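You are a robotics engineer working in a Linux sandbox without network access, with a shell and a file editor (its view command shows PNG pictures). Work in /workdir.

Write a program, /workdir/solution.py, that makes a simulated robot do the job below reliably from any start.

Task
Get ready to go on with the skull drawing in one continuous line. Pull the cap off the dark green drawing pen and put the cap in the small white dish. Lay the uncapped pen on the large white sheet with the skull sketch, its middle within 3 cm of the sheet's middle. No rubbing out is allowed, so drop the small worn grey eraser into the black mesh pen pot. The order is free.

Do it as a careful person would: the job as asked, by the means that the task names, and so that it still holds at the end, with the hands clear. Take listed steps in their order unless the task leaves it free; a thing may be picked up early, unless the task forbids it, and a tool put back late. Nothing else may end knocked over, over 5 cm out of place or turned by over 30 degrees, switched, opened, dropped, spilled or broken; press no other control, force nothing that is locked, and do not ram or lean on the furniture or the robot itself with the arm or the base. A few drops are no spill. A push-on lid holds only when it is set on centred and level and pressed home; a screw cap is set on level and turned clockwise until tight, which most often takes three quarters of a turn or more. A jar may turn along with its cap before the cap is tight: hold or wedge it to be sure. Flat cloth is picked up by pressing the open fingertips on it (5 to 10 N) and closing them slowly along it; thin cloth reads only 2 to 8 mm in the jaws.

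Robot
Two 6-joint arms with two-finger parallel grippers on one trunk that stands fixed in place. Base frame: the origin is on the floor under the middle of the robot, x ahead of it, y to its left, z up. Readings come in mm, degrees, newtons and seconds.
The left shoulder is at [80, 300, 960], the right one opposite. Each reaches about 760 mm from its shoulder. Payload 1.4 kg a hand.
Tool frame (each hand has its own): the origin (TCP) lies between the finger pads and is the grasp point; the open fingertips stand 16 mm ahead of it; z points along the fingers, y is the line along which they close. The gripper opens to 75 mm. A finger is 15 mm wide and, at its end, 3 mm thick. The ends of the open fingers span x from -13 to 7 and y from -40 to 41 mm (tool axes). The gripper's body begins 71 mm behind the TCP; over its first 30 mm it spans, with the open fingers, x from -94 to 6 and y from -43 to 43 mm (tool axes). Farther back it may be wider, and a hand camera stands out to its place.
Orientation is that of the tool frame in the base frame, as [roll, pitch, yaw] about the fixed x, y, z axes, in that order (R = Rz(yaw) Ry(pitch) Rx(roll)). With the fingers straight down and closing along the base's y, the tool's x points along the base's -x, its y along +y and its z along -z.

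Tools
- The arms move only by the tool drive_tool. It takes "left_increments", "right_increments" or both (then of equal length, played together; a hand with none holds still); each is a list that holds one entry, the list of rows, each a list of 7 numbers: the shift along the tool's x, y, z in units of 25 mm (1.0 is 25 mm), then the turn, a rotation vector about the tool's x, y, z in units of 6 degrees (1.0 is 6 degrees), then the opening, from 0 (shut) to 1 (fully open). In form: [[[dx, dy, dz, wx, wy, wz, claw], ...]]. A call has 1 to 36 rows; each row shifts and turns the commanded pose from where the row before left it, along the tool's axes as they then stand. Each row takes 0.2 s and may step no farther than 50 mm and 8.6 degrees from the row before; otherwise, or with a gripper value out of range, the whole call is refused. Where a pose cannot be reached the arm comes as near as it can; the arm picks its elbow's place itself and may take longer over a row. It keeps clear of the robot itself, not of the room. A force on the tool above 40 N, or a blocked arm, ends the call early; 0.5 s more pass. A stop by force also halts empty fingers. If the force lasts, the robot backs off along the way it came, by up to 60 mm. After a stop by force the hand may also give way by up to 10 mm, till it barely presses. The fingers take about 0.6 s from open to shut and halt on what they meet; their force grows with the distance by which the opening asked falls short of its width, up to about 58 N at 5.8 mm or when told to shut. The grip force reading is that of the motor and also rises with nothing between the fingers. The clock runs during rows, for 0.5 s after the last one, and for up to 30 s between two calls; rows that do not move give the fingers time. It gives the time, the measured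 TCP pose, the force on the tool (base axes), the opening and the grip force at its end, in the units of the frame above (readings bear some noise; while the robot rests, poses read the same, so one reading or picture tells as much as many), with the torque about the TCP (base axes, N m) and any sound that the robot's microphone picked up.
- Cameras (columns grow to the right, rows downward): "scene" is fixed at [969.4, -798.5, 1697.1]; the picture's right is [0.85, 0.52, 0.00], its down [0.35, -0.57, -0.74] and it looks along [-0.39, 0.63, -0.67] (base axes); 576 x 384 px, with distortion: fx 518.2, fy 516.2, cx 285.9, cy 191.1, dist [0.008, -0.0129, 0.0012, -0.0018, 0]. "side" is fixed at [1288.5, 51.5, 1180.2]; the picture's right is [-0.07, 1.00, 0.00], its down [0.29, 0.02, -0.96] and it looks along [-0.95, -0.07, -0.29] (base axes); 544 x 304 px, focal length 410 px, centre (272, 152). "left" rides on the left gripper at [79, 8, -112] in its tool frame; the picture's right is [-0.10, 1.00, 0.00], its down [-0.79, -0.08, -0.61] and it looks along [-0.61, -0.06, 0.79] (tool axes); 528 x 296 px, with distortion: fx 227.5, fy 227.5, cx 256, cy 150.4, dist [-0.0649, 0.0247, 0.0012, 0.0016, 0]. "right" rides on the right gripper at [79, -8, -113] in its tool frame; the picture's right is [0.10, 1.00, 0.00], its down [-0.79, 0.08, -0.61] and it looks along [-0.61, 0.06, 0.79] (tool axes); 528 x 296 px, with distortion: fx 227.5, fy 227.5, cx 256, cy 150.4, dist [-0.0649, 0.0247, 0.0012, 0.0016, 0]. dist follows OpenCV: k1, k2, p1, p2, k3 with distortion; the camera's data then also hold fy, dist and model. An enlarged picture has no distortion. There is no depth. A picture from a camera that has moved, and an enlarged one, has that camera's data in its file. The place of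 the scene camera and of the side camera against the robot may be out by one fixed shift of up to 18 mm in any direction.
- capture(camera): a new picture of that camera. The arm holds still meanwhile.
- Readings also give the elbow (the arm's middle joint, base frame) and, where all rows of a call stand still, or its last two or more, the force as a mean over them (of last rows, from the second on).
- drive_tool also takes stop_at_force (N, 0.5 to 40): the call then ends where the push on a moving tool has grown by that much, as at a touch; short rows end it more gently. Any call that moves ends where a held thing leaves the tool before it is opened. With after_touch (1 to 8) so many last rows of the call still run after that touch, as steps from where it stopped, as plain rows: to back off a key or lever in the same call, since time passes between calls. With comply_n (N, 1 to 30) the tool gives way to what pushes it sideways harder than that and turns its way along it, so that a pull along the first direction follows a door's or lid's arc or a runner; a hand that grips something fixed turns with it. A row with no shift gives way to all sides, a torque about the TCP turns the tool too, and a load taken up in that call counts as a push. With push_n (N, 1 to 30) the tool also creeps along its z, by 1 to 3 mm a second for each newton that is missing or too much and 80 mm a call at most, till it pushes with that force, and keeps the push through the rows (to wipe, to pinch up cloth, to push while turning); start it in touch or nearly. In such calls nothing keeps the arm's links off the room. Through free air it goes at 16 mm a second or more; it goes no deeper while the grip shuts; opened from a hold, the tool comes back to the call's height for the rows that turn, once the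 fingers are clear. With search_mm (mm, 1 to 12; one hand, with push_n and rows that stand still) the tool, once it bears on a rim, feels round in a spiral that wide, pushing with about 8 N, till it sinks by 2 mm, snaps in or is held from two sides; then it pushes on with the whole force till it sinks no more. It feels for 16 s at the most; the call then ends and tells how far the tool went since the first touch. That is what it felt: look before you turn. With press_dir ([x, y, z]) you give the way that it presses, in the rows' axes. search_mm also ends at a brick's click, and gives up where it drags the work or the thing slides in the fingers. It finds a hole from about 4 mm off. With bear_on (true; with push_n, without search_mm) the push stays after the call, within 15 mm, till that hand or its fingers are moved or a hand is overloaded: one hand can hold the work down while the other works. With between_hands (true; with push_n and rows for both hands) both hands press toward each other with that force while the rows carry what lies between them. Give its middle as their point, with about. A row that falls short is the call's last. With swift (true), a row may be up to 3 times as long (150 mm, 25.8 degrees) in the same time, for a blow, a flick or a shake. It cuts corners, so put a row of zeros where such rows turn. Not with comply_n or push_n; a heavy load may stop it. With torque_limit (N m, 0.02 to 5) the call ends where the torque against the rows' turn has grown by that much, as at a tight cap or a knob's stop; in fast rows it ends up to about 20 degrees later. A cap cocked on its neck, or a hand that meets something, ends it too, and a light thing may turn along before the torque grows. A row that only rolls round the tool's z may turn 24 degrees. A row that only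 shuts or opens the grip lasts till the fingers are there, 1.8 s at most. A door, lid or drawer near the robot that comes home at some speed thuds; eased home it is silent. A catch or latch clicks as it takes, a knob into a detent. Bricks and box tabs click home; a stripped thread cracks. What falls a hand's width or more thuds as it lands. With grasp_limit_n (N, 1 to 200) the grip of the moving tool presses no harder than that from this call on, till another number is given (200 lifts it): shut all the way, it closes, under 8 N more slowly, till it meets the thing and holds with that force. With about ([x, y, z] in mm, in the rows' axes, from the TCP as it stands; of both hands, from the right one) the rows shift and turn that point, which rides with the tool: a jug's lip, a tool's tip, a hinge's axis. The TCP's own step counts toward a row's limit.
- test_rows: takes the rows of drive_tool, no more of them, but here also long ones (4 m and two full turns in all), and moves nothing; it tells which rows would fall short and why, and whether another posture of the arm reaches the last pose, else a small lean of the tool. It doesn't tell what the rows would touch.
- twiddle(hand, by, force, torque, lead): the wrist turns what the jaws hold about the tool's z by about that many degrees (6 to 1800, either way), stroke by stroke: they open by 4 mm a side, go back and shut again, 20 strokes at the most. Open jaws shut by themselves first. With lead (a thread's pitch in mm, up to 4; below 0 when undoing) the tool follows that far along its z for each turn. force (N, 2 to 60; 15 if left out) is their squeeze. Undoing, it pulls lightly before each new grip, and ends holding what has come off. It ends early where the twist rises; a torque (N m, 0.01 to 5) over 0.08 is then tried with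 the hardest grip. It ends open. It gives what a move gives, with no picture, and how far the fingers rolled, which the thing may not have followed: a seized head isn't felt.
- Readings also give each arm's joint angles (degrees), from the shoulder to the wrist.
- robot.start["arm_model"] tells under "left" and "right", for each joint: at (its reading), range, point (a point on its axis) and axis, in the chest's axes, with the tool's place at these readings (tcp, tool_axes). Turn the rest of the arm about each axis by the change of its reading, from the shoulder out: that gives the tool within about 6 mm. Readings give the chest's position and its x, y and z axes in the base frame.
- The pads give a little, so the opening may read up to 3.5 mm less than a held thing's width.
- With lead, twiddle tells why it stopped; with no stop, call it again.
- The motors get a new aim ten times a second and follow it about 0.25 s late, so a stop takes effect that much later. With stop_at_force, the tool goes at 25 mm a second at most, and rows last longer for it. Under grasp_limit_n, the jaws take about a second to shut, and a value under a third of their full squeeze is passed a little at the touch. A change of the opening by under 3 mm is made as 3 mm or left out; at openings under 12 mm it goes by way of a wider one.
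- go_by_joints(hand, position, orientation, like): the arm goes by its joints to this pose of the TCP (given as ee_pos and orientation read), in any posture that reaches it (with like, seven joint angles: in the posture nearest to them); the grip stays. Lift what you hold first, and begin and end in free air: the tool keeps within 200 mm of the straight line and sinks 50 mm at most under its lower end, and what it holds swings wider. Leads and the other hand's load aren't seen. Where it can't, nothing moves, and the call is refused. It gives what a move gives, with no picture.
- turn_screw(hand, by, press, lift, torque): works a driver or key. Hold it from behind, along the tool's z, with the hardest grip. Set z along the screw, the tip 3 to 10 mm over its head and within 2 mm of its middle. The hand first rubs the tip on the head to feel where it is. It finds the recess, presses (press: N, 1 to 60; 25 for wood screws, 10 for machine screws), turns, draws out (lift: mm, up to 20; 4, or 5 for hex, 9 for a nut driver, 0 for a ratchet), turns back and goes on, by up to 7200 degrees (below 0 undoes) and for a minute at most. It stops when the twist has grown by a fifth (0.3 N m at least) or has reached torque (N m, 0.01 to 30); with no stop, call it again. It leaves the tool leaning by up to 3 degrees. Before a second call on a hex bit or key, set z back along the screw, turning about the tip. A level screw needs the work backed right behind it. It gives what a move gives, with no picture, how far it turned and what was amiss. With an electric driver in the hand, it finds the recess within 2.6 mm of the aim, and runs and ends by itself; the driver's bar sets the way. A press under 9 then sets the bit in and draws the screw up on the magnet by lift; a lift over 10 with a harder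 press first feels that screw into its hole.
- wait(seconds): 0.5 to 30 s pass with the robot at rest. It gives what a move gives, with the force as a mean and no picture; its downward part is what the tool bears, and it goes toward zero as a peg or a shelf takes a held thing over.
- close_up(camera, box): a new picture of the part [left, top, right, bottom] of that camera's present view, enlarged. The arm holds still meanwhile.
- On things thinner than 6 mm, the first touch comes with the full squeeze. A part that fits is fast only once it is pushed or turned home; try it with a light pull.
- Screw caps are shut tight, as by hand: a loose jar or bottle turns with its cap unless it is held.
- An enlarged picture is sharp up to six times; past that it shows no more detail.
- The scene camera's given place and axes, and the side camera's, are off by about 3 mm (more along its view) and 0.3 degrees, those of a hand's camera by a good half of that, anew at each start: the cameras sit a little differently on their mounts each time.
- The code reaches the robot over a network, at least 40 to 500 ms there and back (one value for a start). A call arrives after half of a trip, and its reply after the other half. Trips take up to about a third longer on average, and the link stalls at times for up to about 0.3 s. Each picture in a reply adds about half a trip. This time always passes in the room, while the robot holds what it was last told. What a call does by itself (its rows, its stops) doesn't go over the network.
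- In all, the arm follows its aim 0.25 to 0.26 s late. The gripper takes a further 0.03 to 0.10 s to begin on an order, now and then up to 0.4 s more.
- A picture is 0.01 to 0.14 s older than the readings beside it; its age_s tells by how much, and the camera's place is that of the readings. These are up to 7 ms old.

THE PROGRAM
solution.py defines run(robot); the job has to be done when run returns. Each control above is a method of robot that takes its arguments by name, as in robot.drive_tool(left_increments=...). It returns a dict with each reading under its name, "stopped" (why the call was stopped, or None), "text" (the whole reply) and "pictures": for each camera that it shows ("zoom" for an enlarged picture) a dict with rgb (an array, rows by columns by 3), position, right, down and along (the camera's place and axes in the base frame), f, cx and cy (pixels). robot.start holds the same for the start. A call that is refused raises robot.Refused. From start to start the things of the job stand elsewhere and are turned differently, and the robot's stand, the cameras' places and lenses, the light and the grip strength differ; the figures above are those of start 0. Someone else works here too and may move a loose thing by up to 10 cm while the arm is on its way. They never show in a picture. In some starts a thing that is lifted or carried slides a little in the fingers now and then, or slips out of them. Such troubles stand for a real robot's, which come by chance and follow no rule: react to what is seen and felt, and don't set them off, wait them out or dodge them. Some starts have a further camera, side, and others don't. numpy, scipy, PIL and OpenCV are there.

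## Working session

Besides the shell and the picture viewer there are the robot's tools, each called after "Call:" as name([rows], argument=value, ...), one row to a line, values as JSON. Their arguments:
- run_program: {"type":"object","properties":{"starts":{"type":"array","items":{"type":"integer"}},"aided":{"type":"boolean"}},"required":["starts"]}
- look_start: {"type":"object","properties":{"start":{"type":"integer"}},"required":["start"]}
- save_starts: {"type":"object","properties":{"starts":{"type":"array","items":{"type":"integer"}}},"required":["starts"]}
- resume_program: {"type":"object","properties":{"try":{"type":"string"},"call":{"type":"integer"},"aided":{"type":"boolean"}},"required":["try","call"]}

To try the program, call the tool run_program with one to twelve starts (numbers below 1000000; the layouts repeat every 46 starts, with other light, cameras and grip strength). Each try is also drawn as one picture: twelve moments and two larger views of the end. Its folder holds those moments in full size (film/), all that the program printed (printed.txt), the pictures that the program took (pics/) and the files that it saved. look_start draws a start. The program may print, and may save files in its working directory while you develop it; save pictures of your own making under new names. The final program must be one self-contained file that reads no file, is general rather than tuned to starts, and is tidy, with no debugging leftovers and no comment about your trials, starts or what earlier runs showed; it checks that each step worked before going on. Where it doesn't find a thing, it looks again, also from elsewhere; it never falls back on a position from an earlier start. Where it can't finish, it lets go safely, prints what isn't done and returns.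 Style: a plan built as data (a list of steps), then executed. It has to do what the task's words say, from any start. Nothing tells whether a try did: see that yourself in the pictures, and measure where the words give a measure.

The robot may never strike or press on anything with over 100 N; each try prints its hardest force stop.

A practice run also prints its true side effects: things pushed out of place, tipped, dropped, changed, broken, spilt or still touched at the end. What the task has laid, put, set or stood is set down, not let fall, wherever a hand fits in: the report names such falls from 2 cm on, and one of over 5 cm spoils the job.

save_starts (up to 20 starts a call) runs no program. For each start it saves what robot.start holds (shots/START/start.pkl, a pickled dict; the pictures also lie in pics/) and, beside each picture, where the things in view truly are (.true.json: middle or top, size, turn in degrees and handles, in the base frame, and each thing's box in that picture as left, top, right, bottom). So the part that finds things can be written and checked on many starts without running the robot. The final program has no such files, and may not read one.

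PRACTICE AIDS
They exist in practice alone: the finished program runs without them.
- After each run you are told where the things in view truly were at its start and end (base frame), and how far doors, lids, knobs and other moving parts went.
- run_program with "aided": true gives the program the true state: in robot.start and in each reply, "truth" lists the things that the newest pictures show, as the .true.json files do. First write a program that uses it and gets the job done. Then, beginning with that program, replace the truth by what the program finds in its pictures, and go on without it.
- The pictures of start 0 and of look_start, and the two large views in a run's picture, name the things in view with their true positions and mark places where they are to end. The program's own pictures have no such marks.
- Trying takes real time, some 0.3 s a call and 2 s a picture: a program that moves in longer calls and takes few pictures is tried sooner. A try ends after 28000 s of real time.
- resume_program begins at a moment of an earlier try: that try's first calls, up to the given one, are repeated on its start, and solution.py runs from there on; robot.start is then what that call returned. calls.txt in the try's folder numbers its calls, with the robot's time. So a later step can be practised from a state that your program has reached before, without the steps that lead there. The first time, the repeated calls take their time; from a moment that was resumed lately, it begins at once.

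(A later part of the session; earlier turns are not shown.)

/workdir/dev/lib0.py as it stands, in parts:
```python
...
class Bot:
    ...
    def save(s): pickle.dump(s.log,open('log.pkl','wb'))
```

Call:
run_program(starts=[1,2], aided=true)

```text
start 1: the program ran to its end; ended at 52 s after 36 calls; force stops 0; side effects: none; picture: runs/003_start1/film.png
truly, at the start (base frame, mm): drawing pen middle [411.0, 12.0, 756.0], turned 133.0 degrees; mixing dish middle [219.0, 141.0, 765.0], turned 150.0 degrees; drawing sheet middle [639.0, 209.0, 750.0], its own corners [[390.0, 250.0, 750.0], [679.0, -42.0, 758.0], [890.0, 169.0, 754.0], [593.0, 465.0, 754.0]], 100% lying open; worn eraser middle [508.0, -81.0, 754.0], turned 14.0 degrees; pen pot middle [600.0, -188.0, 799.0], turned -178.0 degrees; blank sheet middle [441.0, 527.0, 750.0], its own corners [[262.0, 500.0, 750.0], [407.0, 349.0, 753.0], [620.0, 555.0, 757.0], [475.0, 706.0, 750.0]], 100% lying open; brown wrapping paper middle [297.0, 514.0, 752.0], its own corners [[133.0, 507.0, 750.0], [330.0, 389.0, 752.0], [475.0, 516.0, 753.0], [217.0, 689.0, 756.0]], 100% lying open; buff packing paper middle [318.0, 542.0, 752.0], its own corners [[117.0, 575.0, 756.0], [341.0, 357.0, 760.0], [509.0, 515.0, 761.0], [286.0, 745.0, 756.0]], 100% lying open; pen cap middle [367.0, -27.0, 756.0], turned 133.0 degrees; white pastel pencil middle [640.0, 547.0, 754.0], turned -52.0 degrees; model skull middle [782.0, 496.0, 826.0], turned -5.0 degrees
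truly, at the end (base frame, mm): drawing pen middle [411.0, 12.0, 756.0], turned 133.0 degrees; mixing dish middle [219.0, 141.0, 765.0], turned 150.0 degrees; drawing sheet middle [639.0, 209.0, 750.0], its own corners [[390.0, 250.0, 750.0], [679.0, -42.0, 758.0], [890.0, 169.0, 754.0], [593.0, 465.0, 754.0]], 100% lying open; worn eraser middle [508.0, -81.0, 754.0], turned 14.0 degrees; pen pot middle [600.0, -188.0, 799.0], turned -178.0 degrees; pen cap middle [367.0, -27.0, 756.0], turned 133.0 degrees; brown wrapping paper middle [297.0, 514.0, 752.0], its own corners [[133.0, 507.0, 750.0], [330.0, 389.0, 752.0], [475.0, 516.0, 753.0], [217.0, 689.0, 756.0]], 100% lying open; buff packing paper middle [318.0, 542.0, 752.0], its own corners [[117.0, 575.0, 756.0], [341.0, 357.0, 760.0], [509.0, 515.0, 761.0], [286.0, 745.0, 756.0]], 100% lying open; blank sheet middle [441.0, 527.0, 750.0], its own corners [[262.0, 500.0, 750.0], [407.0, 349.0, 753.0], [620.0, 555.0, 757.0], [475.0, 706.0, 750.0]], 100% lying open; white pastel pencil middle [640.0, 547.0, 754.0], turned -52.0 degrees; turntable plate middle [594.0, 764.0, 788.0], turned to -0.0 degrees (shut 0.0, open 360.0); graphite pencil middle [805.0, -5.0, 754.0], turned 43.0 degrees; model turntable middle [594.0, 764.0, 765.0], turned -45.0 degrees
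truly, parts that move: turntable plate turns from 0 (shut) to 360 (open) degrees: -0 at the start, -0 to -0 on the way, -0 at the end
l 2.3 cmd [300. 480. 950.] err [-1.8  0.3 -1.7] [-0.1  0.5  0.1] F [1.6, 0.1, -1.3] w 75.0 0.1 q [-36.1, 16.1, 0.0, 93.4, 70.9, 90.2, -6.0] 
r 4.7 cmd [ 300. -480.  950.] err [-0.7  0.  -0.5] [-0.1  0.1 -0.2] F [-2.3, 1.6, -0.9] w 75.0 0.1 q [-36.0, 15.8, 0.0, 93.4, 70.8, 90.1, -5.8] 
l 9.6 cmd [400. 250. 900.] err [-1.2  1.9  1.8] [-0.3 -0.2  0.1] F [-7.4, 1.8, -0.8] w 75.0 0.1 q [7.1, 26.7, 0.0, 89.4, 63.7, 89.8, 7.1] 
l 11.5 cmd [450. 150. 900.] err [0.3 2.  2.1] [-0.3 -0.3  0.6] F [-8.7, 2.6, -1.6] w 75.0 0.1 q [21.0, 45.2, 0.0, 59.4, 75.0, 89.8, -3.4] 
l 13.6 cmd [350. 100. 900.] err [ 0.6 -1.5 -3.5] [-0.2  0.   0.4] F [8.8, -6.4, 0.4] w 75.0 0.0 q [35.6, 45.2, 0.0, 65.1, 84.6, 90.9, -4.0] 
l 16.7 cmd [560. 240. 900.] err [ 0.  -1.6 -2.7] [ 0.3  0.5 -0.4] F [2.0, -0.2, 1.7] w 75.0 0.0 q [7.3, 36.1, 0.0, 78.0, 36.4, 91.1, 1.6] 
l 19.6 cmd [300. 200. 850.] err [ 2.3  0.7 -3.7] [ 0.2 -0.1 -0.1] F [3.8, -2.2, -0.2] w 75.0 0.1 q [22.1, 15.1, 0.0, 119.2, 45.8, 90.2, 2.0] 
l 24.2 cmd [429.7  28.6 900. ] err [-0.5  2.4  2.3] [-0.4 -0.4  0.4] F [-5.0, 4.9, -1.6] w 38.1 0.1 q [41.6, 41.7, 0.0, 65.3, 72.4, 90.0, -96.4] 
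l 26.4 cmd [429.7  28.6 800. ] err [-0.8 -0.5  2.6] [ 0.  -0.6 -0.2] F [-11.7, 4.8, 1.4] w 38.1 0.1 q [29.5, 58.1, 0.0, 59.9, 74.2, 57.6, -112.8] 
l 28.4 cmd [429.7  28.6 900. ] err [  6.8  -2.2 -33.2] [-0.7 -1.9 -0.1] F [11.9, -6.0, -1.3] w 38.1 0.1 q [29.2, 55.7, 0.0, 49.6, 85.7, 57.6, -113.0] 
l 34.2 cmd [300. 480. 950.] err [ -3.1  -2.2 -27.1] [-0.2 -0.8 -0.4] F [-4.5, -3.4, -2.0] w 38.1 0.0 q [-36.3, 15.5, 0.0, 99.9, 64.1, 89.4, -6.7] 
r 37.1 cmd [ 450. -200.  900.] err [-0.9 -1.9  3.6] [ 0.3 -0.4 -0.4] F [-4.4, -0.4, -0.1] w 75.0 0.0 q [14.1, 40.5, 0.0, 66.9, 72.0, 89.8, -0.5] 
r 39.5 cmd [400. -50. 900.] err [ 0.1  1.2 -1.3] [ 0.4 -0.4  0.2] F [-3.9, -2.5, 0.3] w 75.0 0.0 q [36.3, 46.5, 0.0, 57.6, 75.2, 89.9, 1.1] 
r 42.3 cmd [ 600. -170.  920.] err [-3.5 -1.9  0.7] [-0.5  0.3 -0.2] F [-11.1, -2.0, -3.1] w 75.0 0.1 q [13.4, 42.8, 0.0, 63.3, 39.4, 89.5, -1.4] 
r 46.5 cmd [300. 150. 900.] err [-0.7  1.4  5.6] [ 0.6 -0.2  0.2] F [-1.6, -2.9, 0.1] w 75.0 0.0 q [62.3, 32.3, 0.0, 84.5, 27.7, 91.2, 1.8] 
r 49.1 cmd [367. -27. 900.] err [-1.1  1.8  4.7] [ 0.4 -0.3 -0.3] F [-5.9, -5.6, -1.8] w 38.1 0.1 q [41.8, 43.3, 0.0, 61.9, 74.3, 89.9, 0.5] 
r 51.7 cmd [367. -27. 800.] err [-0.1  0.9  3.2] [-0.1  0.1  0.1] F [1.6, 1.4, 1.5] w 38.1 0.0 q [41.8, 22.5, 0.0, 131.0, -15.3, 90.0, 0.1]

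start 2: the program ran to its end; ended at 53 s after 36 calls; force stops 0; side effects: none; picture: runs/003_start2/film.png
truly, at the start (base frame, mm): drawing pen middle [447.0, 48.0, 756.0], turned 133.0 degrees; mixing dish middle [250.0, 248.0, 765.0], turned -131.0 degrees; drawing sheet middle [674.0, 245.0, 750.0], its own corners [[425.0, 285.0, 750.0], [714.0, -7.0, 758.0], [925.0, 204.0, 754.0], [628.0, 501.0, 754.0]], 100% lying open; worn eraser middle [416.0, -84.0, 754.0], turned -88.0 degrees; pen pot middle [688.0, -128.0, 799.0], turned -85.0 degrees; brown wrapping paper middle [333.0, 550.0, 752.0], its own corners [[169.0, 543.0, 750.0], [365.0, 424.0, 752.0], [510.0, 551.0, 753.0], [252.0, 724.0, 756.0]], 100% lying open; blank sheet middle [477.0, 563.0, 750.0], its own corners [[297.0, 535.0, 750.0], [443.0, 384.0, 753.0], [656.0, 591.0, 757.0], [510.0, 741.0, 750.0]], 100% lying open; buff packing paper middle [354.0, 578.0, 752.0], its own corners [[152.0, 611.0, 756.0], [377.0, 392.0, 760.0], [545.0, 550.0, 761.0], [321.0, 780.0, 756.0]], 100% lying open; pen cap middle [402.0, 9.0, 756.0], turned 133.0 degrees; white pastel pencil middle [675.0, 582.0, 754.0], turned -52.0 degrees
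truly, at the end (base frame, mm): drawing pen middle [447.0, 48.0, 756.0], turned 133.0 degrees; mixing dish middle [250.0, 248.0, 765.0], turned -131.0 degrees; drawing sheet middle [674.0, 245.0, 750.0], its own corners [[425.0, 285.0, 750.0], [714.0, -7.0, 758.0], [925.0, 204.0, 754.0], [628.0, 501.0, 754.0]], 100% lying open; worn eraser middle [416.0, -84.0, 754.0], turned -88.0 degrees; pen pot middle [688.0, -128.0, 799.0], turned -85.0 degrees; pen cap middle [402.0, 9.0, 756.0], turned 133.0 degrees; brown wrapping paper middle [333.0, 550.0, 752.0], its own corners [[169.0, 543.0, 750.0], [365.0, 424.0, 752.0], [510.0, 551.0, 753.0], [252.0, 724.0, 756.0]], 100% lying open; buff packing paper middle [354.0, 578.0, 752.0], its own corners [[152.0, 611.0, 756.0], [377.0, 392.0, 760.0], [545.0, 550.0, 761.0], [321.0, 780.0, 756.0]], 100% lying open; blank sheet middle [477.0, 563.0, 750.0], its own corners [[297.0, 535.0, 750.0], [443.0, 384.0, 753.0], [656.0, 591.0, 757.0], [510.0, 741.0, 750.0]], 100% lying open; white pastel pencil middle [675.0, 582.0, 754.0], turned -52.0 degrees; graphite pencil middle [841.0, 31.0, 754.0], turned 43.0 degrees
l 2.3 cmd [300. 480. 950.] err [-1.5 -0.3 -2.2] [-0.1  0.4  0.2] F [2.6, 0.5, -1.7] w 75.0 0.2 q [-36.0, 16.1, 0.0, 93.6, 70.7, 90.2, -5.8] 
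r 4.7 cmd [ 300. -480.  950.] err [-1.5  2.4 -2.4] [ 0.1  0.6 -0.2] F [-3.4, 2.6, -3.3] w 75.0 0.0 q [-35.7, 16.0, 0.0, 93.8, 70.8, 90.3, -5.6] 
l 10.0 cmd [400. 250. 900.] err [0.2 1.  3.1] [-0.2 -0.6 -0.3] F [-5.3, 2.0, -0.1] w 75.0 0.1 q [7.2, 26.5, 0.0, 89.2, 63.7, 89.8, 7.0] 
l 12.1 cmd [450. 150. 900.] err [0.9 1.2 2.6] [-0.4 -0.7  0.5] F [-1.5, 0.8, -0.4] w 75.0 0.1 q [21.2, 45.0, 0.0, 59.6, 74.7, 89.9, -3.3] 
l 14.1 cmd [350. 100. 900.] err [ 2.1 -0.5 -3.5] [-0.4  0.   0.6] F [7.5, -4.9, 0.1] w 75.0 0.0 q [35.3, 45.2, 0.0, 65.0, 84.6, 90.8, -4.0] 
l 17.1 cmd [560. 240. 900.] err [-0.3  0.  -0.2] [ 0.6  0.2 -0.3] F [-2.7, 0.9, -0.3] w 75.0 0.1 q [7.2, 35.8, 0.0, 78.0, 36.6, 91.4, 1.4] 
l 20.3 cmd [300. 200. 850.] err [-0.4  0.9 -3.1] [ 0.1  0.1 -0.1] F [2.0, -0.1, -1.2] w 75.0 0.1 q [22.2, 14.6, 0.0, 119.7, 45.8, 90.1, 2.1] 
l 25.3 cmd [465.9  64.4 900. ] err [0.4 1.  2.4] [-0.1 -0.2  0.4] F [-9.7, 7.2, -2.3] w 38.1 0.1 q [35.2, 44.1, 0.0, 61.2, 74.4, 90.0, -103.5] 
l 27.5 cmd [465.9  64.4 800. ] err [-0.2  1.8 12.4] [ 2.8 -3.4  0.6] F [-8.3, 3.1, 0.8] w 38.1 0.2 q [24.7, 61.4, 0.0, 50.7, 81.2, 62.2, -117.1] 
l 29.2 cmd [465.9  64.4 900. ] err [  2.7  -1.3 -62.4] [ 2.4 -4.1  0.5] F [3.9, -1.5, -1.8] w 38.1 0.1 q [24.9, 61.0, 0.0, 45.6, 86.0, 62.2, -117.1] 
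l 35.0 cmd [300. 480. 950.] err [-13.6  -8.5 -43.3] [ 2.2 -3.4  0.1] F [-2.6, -2.3, -0.5] w 38.1 0.1 q [-36.3, 10.5, 0.0, 109.4, 56.1, 89.7, -6.1] 
r 38.0 cmd [ 450. -200.  900.] err [ 1.3 -1.8  1.4] [ 0.4 -0.6 -0.5] F [-8.4, -1.5, -2.0] w 75.0 0.1 q [14.1, 40.8, 0.0, 66.9, 71.6, 89.8, -0.4] 
r 40.5 cmd [400. -50. 900.] err [ 1.1 -0.8  1.5] [ 0.5 -0.2 -0.1] F [-7.8, -6.4, -2.7] w 75.0 0.1 q [35.9, 46.7, 0.0, 56.8, 76.0, 89.7, 1.1] 
r 43.3 cmd [ 600. -170.  920.] err [-3.6  1.5  3. ] [-0.2  0.2  0.2] F [-8.9, -1.6, -2.0] w 75.0 0.1 q [13.7, 42.7, 0.0, 63.0, 39.5, 89.2, -1.4] 
r 47.6 cmd [300. 150. 900.] err [0.8 1.4 4.4] [ 0.3 -0.2  0. ] F [-3.8, -8.1, -2.2] w 75.0 0.1 q [62.2, 32.6, 0.0, 84.1, 27.9, 91.2, 1.8] 
r 50.0 cmd [402.   9. 900.] err [ 6.9 16.7 -0.7] [ 4.  -3.9  0.9] F [-0.9, -0.8, -2.2] w 38.1 0.0 q [42.8, 61.4, 0.0, 29.5, 83.5, 89.7, 1.0] 
r 52.7 cmd [402.   9. 800.] err [-1.8  6.4 -4.2] [ 0.6 -0.4  0.8] F [1.0, 2.9, 0.4] w 38.1 0.0 q [43.0, 31.7, 0.0, 118.3, -12.8, 90.7, 1.1]
```

```bash
cd /workdir; cat > dev/mont.py <<'E'
import pickle,sys,numpy as np,cv2
from PIL import Image
def mont(ims,cols=3,scale=1,out='/tmp/a.png',labels=None):
    h=max(i.shape[0] for i in ims); w=max(i.shape[1] for i in ims)
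    rows=(len(ims)+cols-1)//cols
    M=np.zeros((rows*h,cols*w,3),np.uint8)
    for k,i in enumerate(ims):
        i=np.ascontiguousarray(i).copy()
        if i.ndim==2: i=np.dstack([i]*3)
        if labels: cv2.putText(i,str(labels[k]),(4,14),0,.5,(255,255,0),1,cv2.LINE_AA)
        M[k//cols*h:k//cols*h+i.shape[0],k%cols*w:k%cols*w+i.shape[1]]=i
    if scale!=1: M=cv2.resize(M,None,fx=scale,fy=scale,interpolation=cv2.INTER_AREA if scale<1 else cv2.INTER_CUBIC)
    Image.fromarray(M).save(out)
E
python3 -c "
import sys; sys.path.insert(0,'dev')
from mont import *
L=pickle.load(open('runs/003_start1/log.pkl','rb'))
mont([L[i]['pic']['rgb'] for i in (5,4,3,6,7,9,11,12,13,15,17,18)],3,labels=(5,4,3,6,7,9,11,12,13,15,17,18))
print([ (t['name'],t['box']) for t in L[6]['truth']])
"
```

```text
Traceback (most recent call last):
  File "<string>", line 6, in <module>
    print([ (t['name'],t['box']) for t in L[6]['truth']])
                       ~^^^^^^^
KeyError: 'box'
```

View /tmp/a.png

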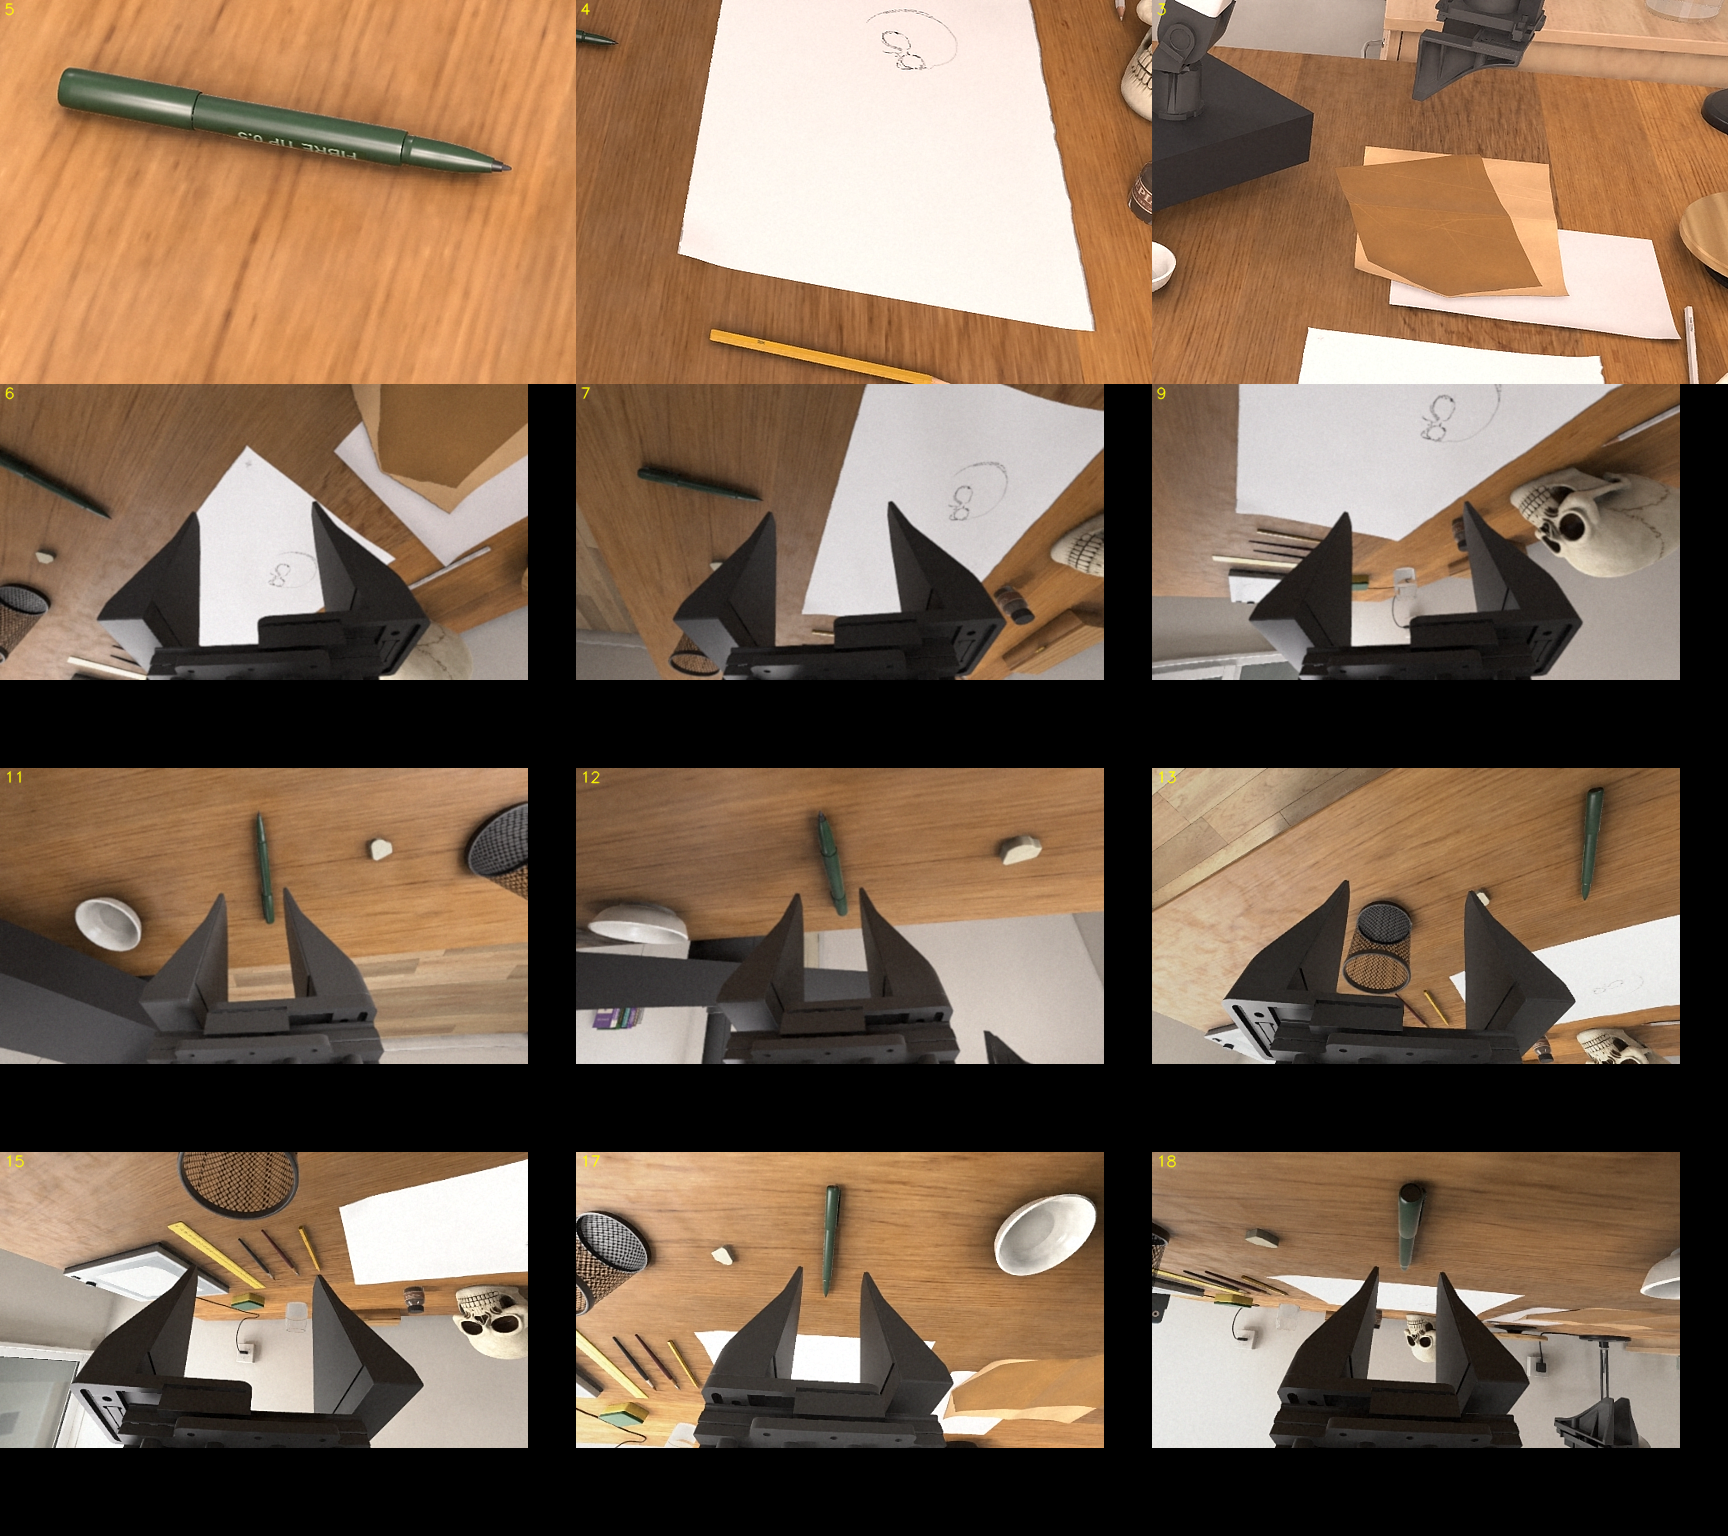

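```bash
cd /workdir; cat > dev/geo.py <<'E'
import numpy as np, cv2, pickle
from scipy.spatial.transform import Rotation as Rot
def cam_R(c): return np.array([c['right'],c['down'],c['along']],float)
def project(c,P):
    q=(np.asarray(P,float)-c['position'])@cam_R(c).T
    z=np.maximum(q[...,2],1e-3); x=q[...,0]/z; y=q[...,1]/z
    if c.get('dist') is not None:
        k1,k2,p1,p2,k3=c['dist']; r=np.minimum(x*x+y*y,3); g=1+k1*r+k2*r*r+k3*r**3
        x,y=x*g+2*p1*x*y+p2*(r+2*x*x), y*g+p1*(r+2*y*y)+2*p2*x*y
    return np.stack([c['cx']+c['f']*x,c['cy']+c.get('fy',c['f'])*y],-1)
def rays(c,uv):
    uv=np.asarray(uv,float); K=np.array([[c['f'],0,c['cx']],[0,c.get('fy',c['f']),c['cy']],[0,0,1]])
    d=c.get('dist'); n=cv2.undistortPoints(uv.reshape(-1,1,2),K,None if d is None else np.array(d,float)).reshape(-1,2)
    return (np.c_[n,np.ones(len(n))]@cam_R(c)).reshape(uv.shape[:-1]+(3,))
def onplane(c,uv,z):
    r=rays(c,uv); return c['position']+r*((z-c['position'][2])/r[...,2])[...,None]
def ortho(c,x0,x1,y0,y1,res=1.,z=750):
    X,Y=np.meshgrid(np.arange(x0,x1,res),np.arange(y0,y1,res))
    uv=project(c,np.dstack([X,Y,np.full_like(X,z)])).astype(np.float32)-0.5
    return cv2.remap(c['rgb'],uv[...,0],uv[...,1],cv2.INTER_CUBIC)
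E
python3 - <<'E'
import sys; sys.path.insert(0,'dev')
from mont import *; from geo import *
ims=[]
for run in ('003_start1','003_start2'):
    L=pickle.load(open(f'runs/{run}/log.pkl','rb'))
    T={t['name']:t for t in L[0]['truth']}
    for i in (0,7,11,13,17,18):
        c=L[i]['pic']; im=c['rgb'].copy()
        pen=np.array(T['drawing pen']['centre']); cap=np.array(T['pen cap']['centre']); u=(cap-pen)/np.linalg.norm(cap-pen)
        P=[pen-65*u,pen+81*u,T['worn eraser']['centre'],np.array(T['mixing dish']['centre'])+[0,0,14],np.array(T['pen pot']['centre'])+[0,0,49],np.array(T['pen pot']['centre'])-[0,0,49]]+T['drawing sheet']['own_corners']
        for q in project(c,P):
            if abs(q).max()<2000: cv2.drawMarker(im,tuple(int(round(v)) for v in q),(255,0,0),0,7)
        ims.append(im[-296:] if i==0 else im)
mont(ims,3)
E
```

```text
Traceback (most recent call last):
  File "<stdin>", line 9, in <module>
KeyError: 'pen cap'
```

View /tmp/a.png

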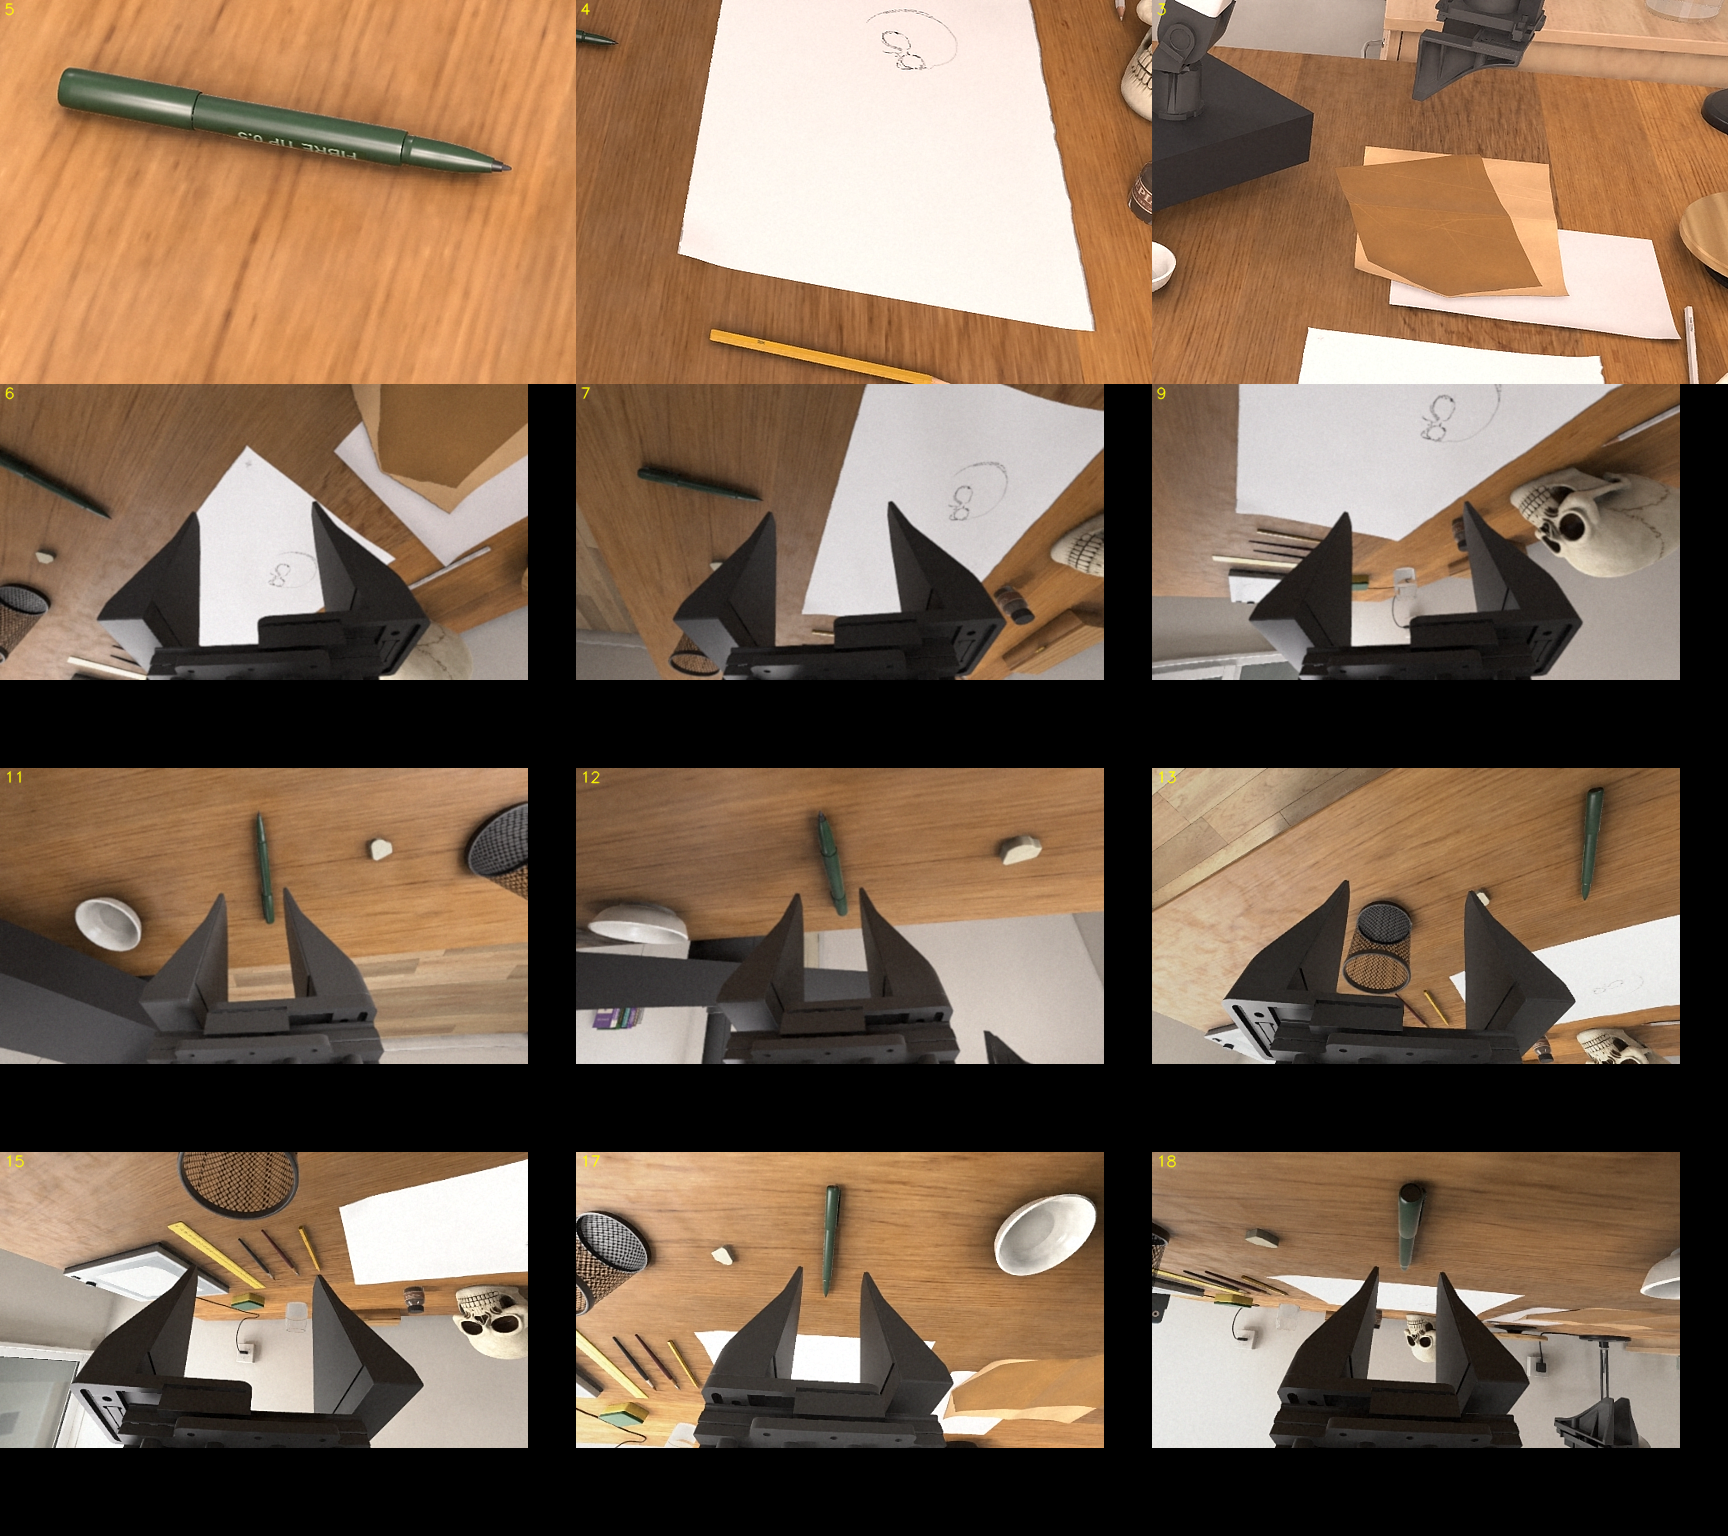

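```bash
cd /workdir; cat >> dev/geo.py <<'E'
def truth0(i):
    import json,glob
    d={}
    for f in glob.glob(f'/workdir/shots/{i}/pics/*.true.json'):
        for t in json.load(open(f))['things']: d.setdefault(t['name'],t)
    return d
E
python3 - <<'E'
import sys; sys.path.insert(0,'dev')
from mont import *; from geo import *
ims=[]
for run,s in (('003_start1',1),('003_start2',2)):
    L=pickle.load(open(f'runs/{run}/log.pkl','rb'))
    T=truth0(s)
    for i in (0,7,11,13,17,18):
        c=L[i]['pic']; im=c['rgb'].copy()
        pen=np.array(T['drawing pen']['centre']); cap=np.array(T['pen cap']['centre']); u=(cap-pen)/np.linalg.norm(cap-pen)
        P=[pen-65*u,pen+81*u,T['worn eraser']['centre'],np.array(T['mixing dish']['centre'])+[0,0,14],np.array(T['pen pot']['centre'])+[0,0,49],np.array(T['pen pot']['centre'])-[0,0,49]]+T['drawing sheet']['own_corners']
        for q in project(c,P):
            if abs(q).max()<2000: cv2.drawMarker(im,tuple(int(round(v)) for v in q),(255,0,0),0,7)
        ims.append(im[-296:,:528] if i==0 else im)
mont(ims,3)
print('ok')
E
```

```text
ok
```

View /tmp/a.png

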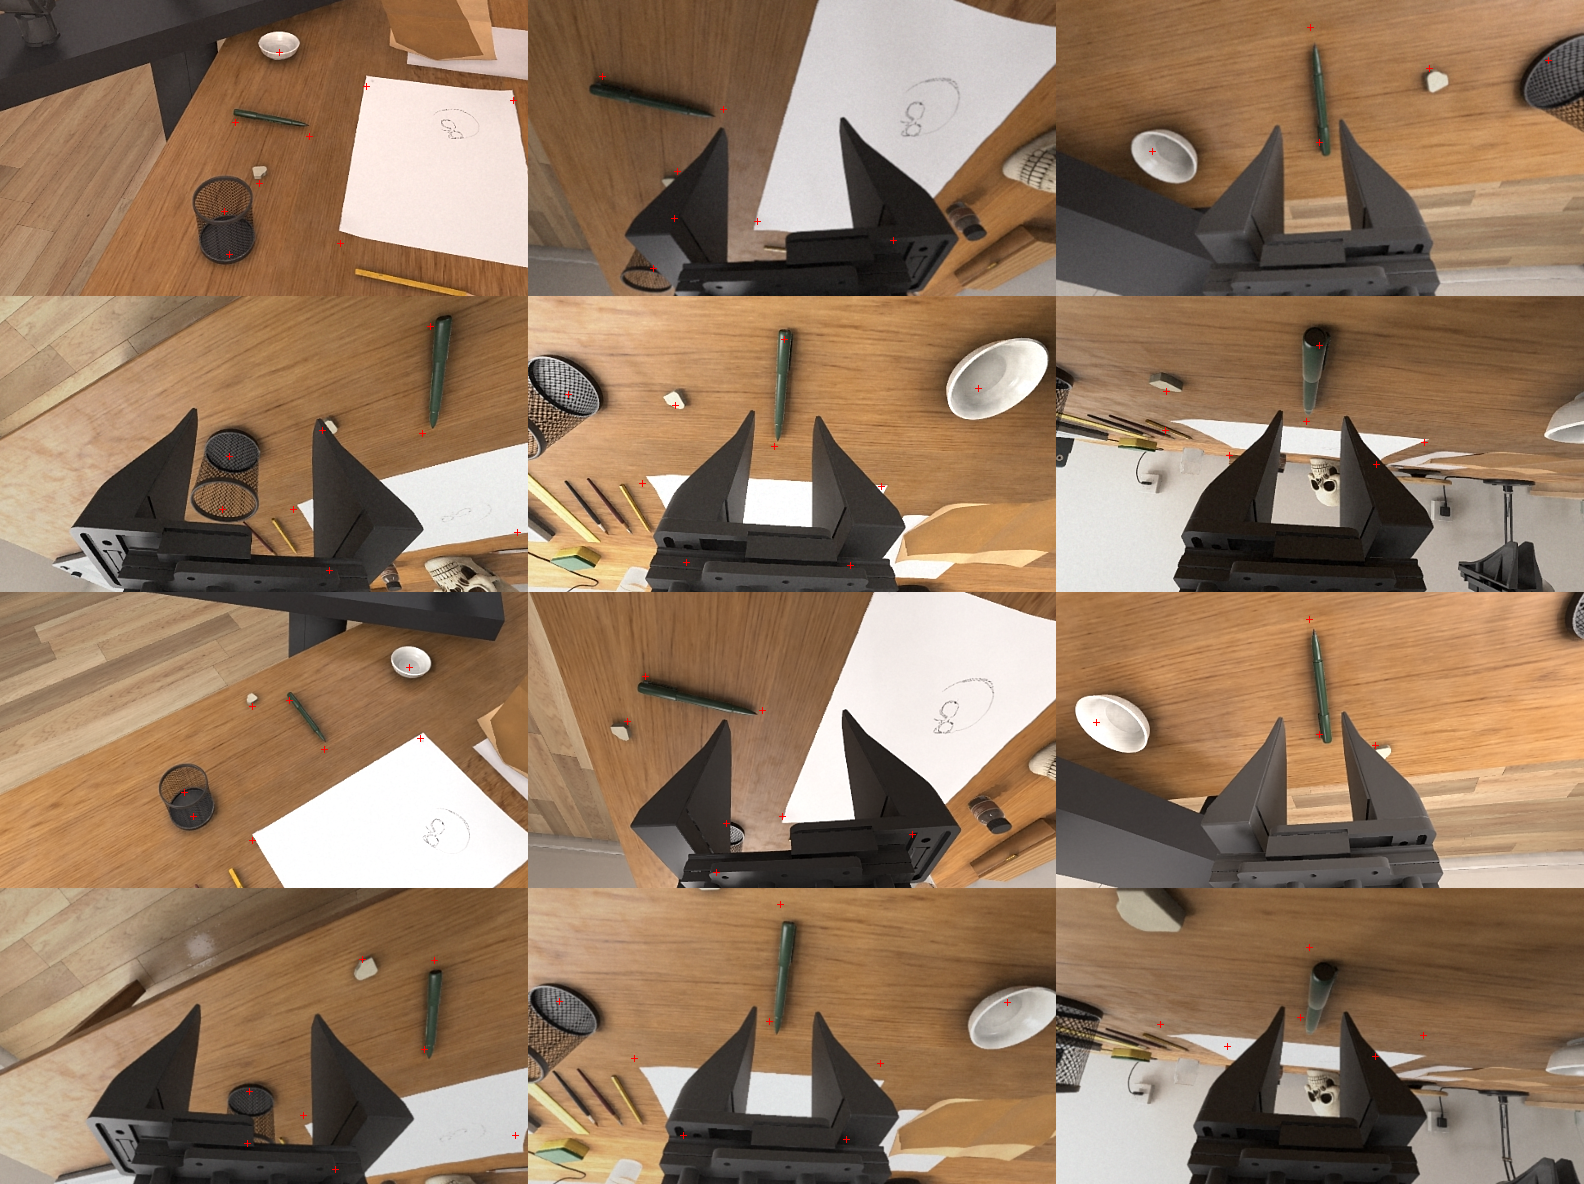

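```bash
cd /workdir; cat > dev/t1.py <<'E'
import sys; sys.path.insert(0,'dev')
from mont import *; from geo import *
def hp(im):
    g=np.log(im.astype(np.float32).sum(2)+20)
    d=cv2.GaussianBlur(g,(0,0),1.2)-cv2.GaussianBlur(g,(0,0),6)
    return np.clip(128+d*2500,0,255).astype(np.uint8)
L=pickle.load(open(f'runs/003_start2/log.pkl','rb'))
B=(250,650,-200,200)
o=np.zeros((400,400,3),np.uint8)
for i in (1,2,3,4):
    t=ortho(L[i]['pic'],*B); m=cv2.erode((t.min(2)>0).astype(np.uint8),np.ones((3,3)))>0; o[m]=t[m]
ims=[o,ortho(L[0]['pic'],*B)]+[ortho(L[i]['pic'],*B) for i in (7,17)]
mont(ims+[hp(i) for i in ims],4)
E
python3 dev/t1.py
```

```text
(no output)
```

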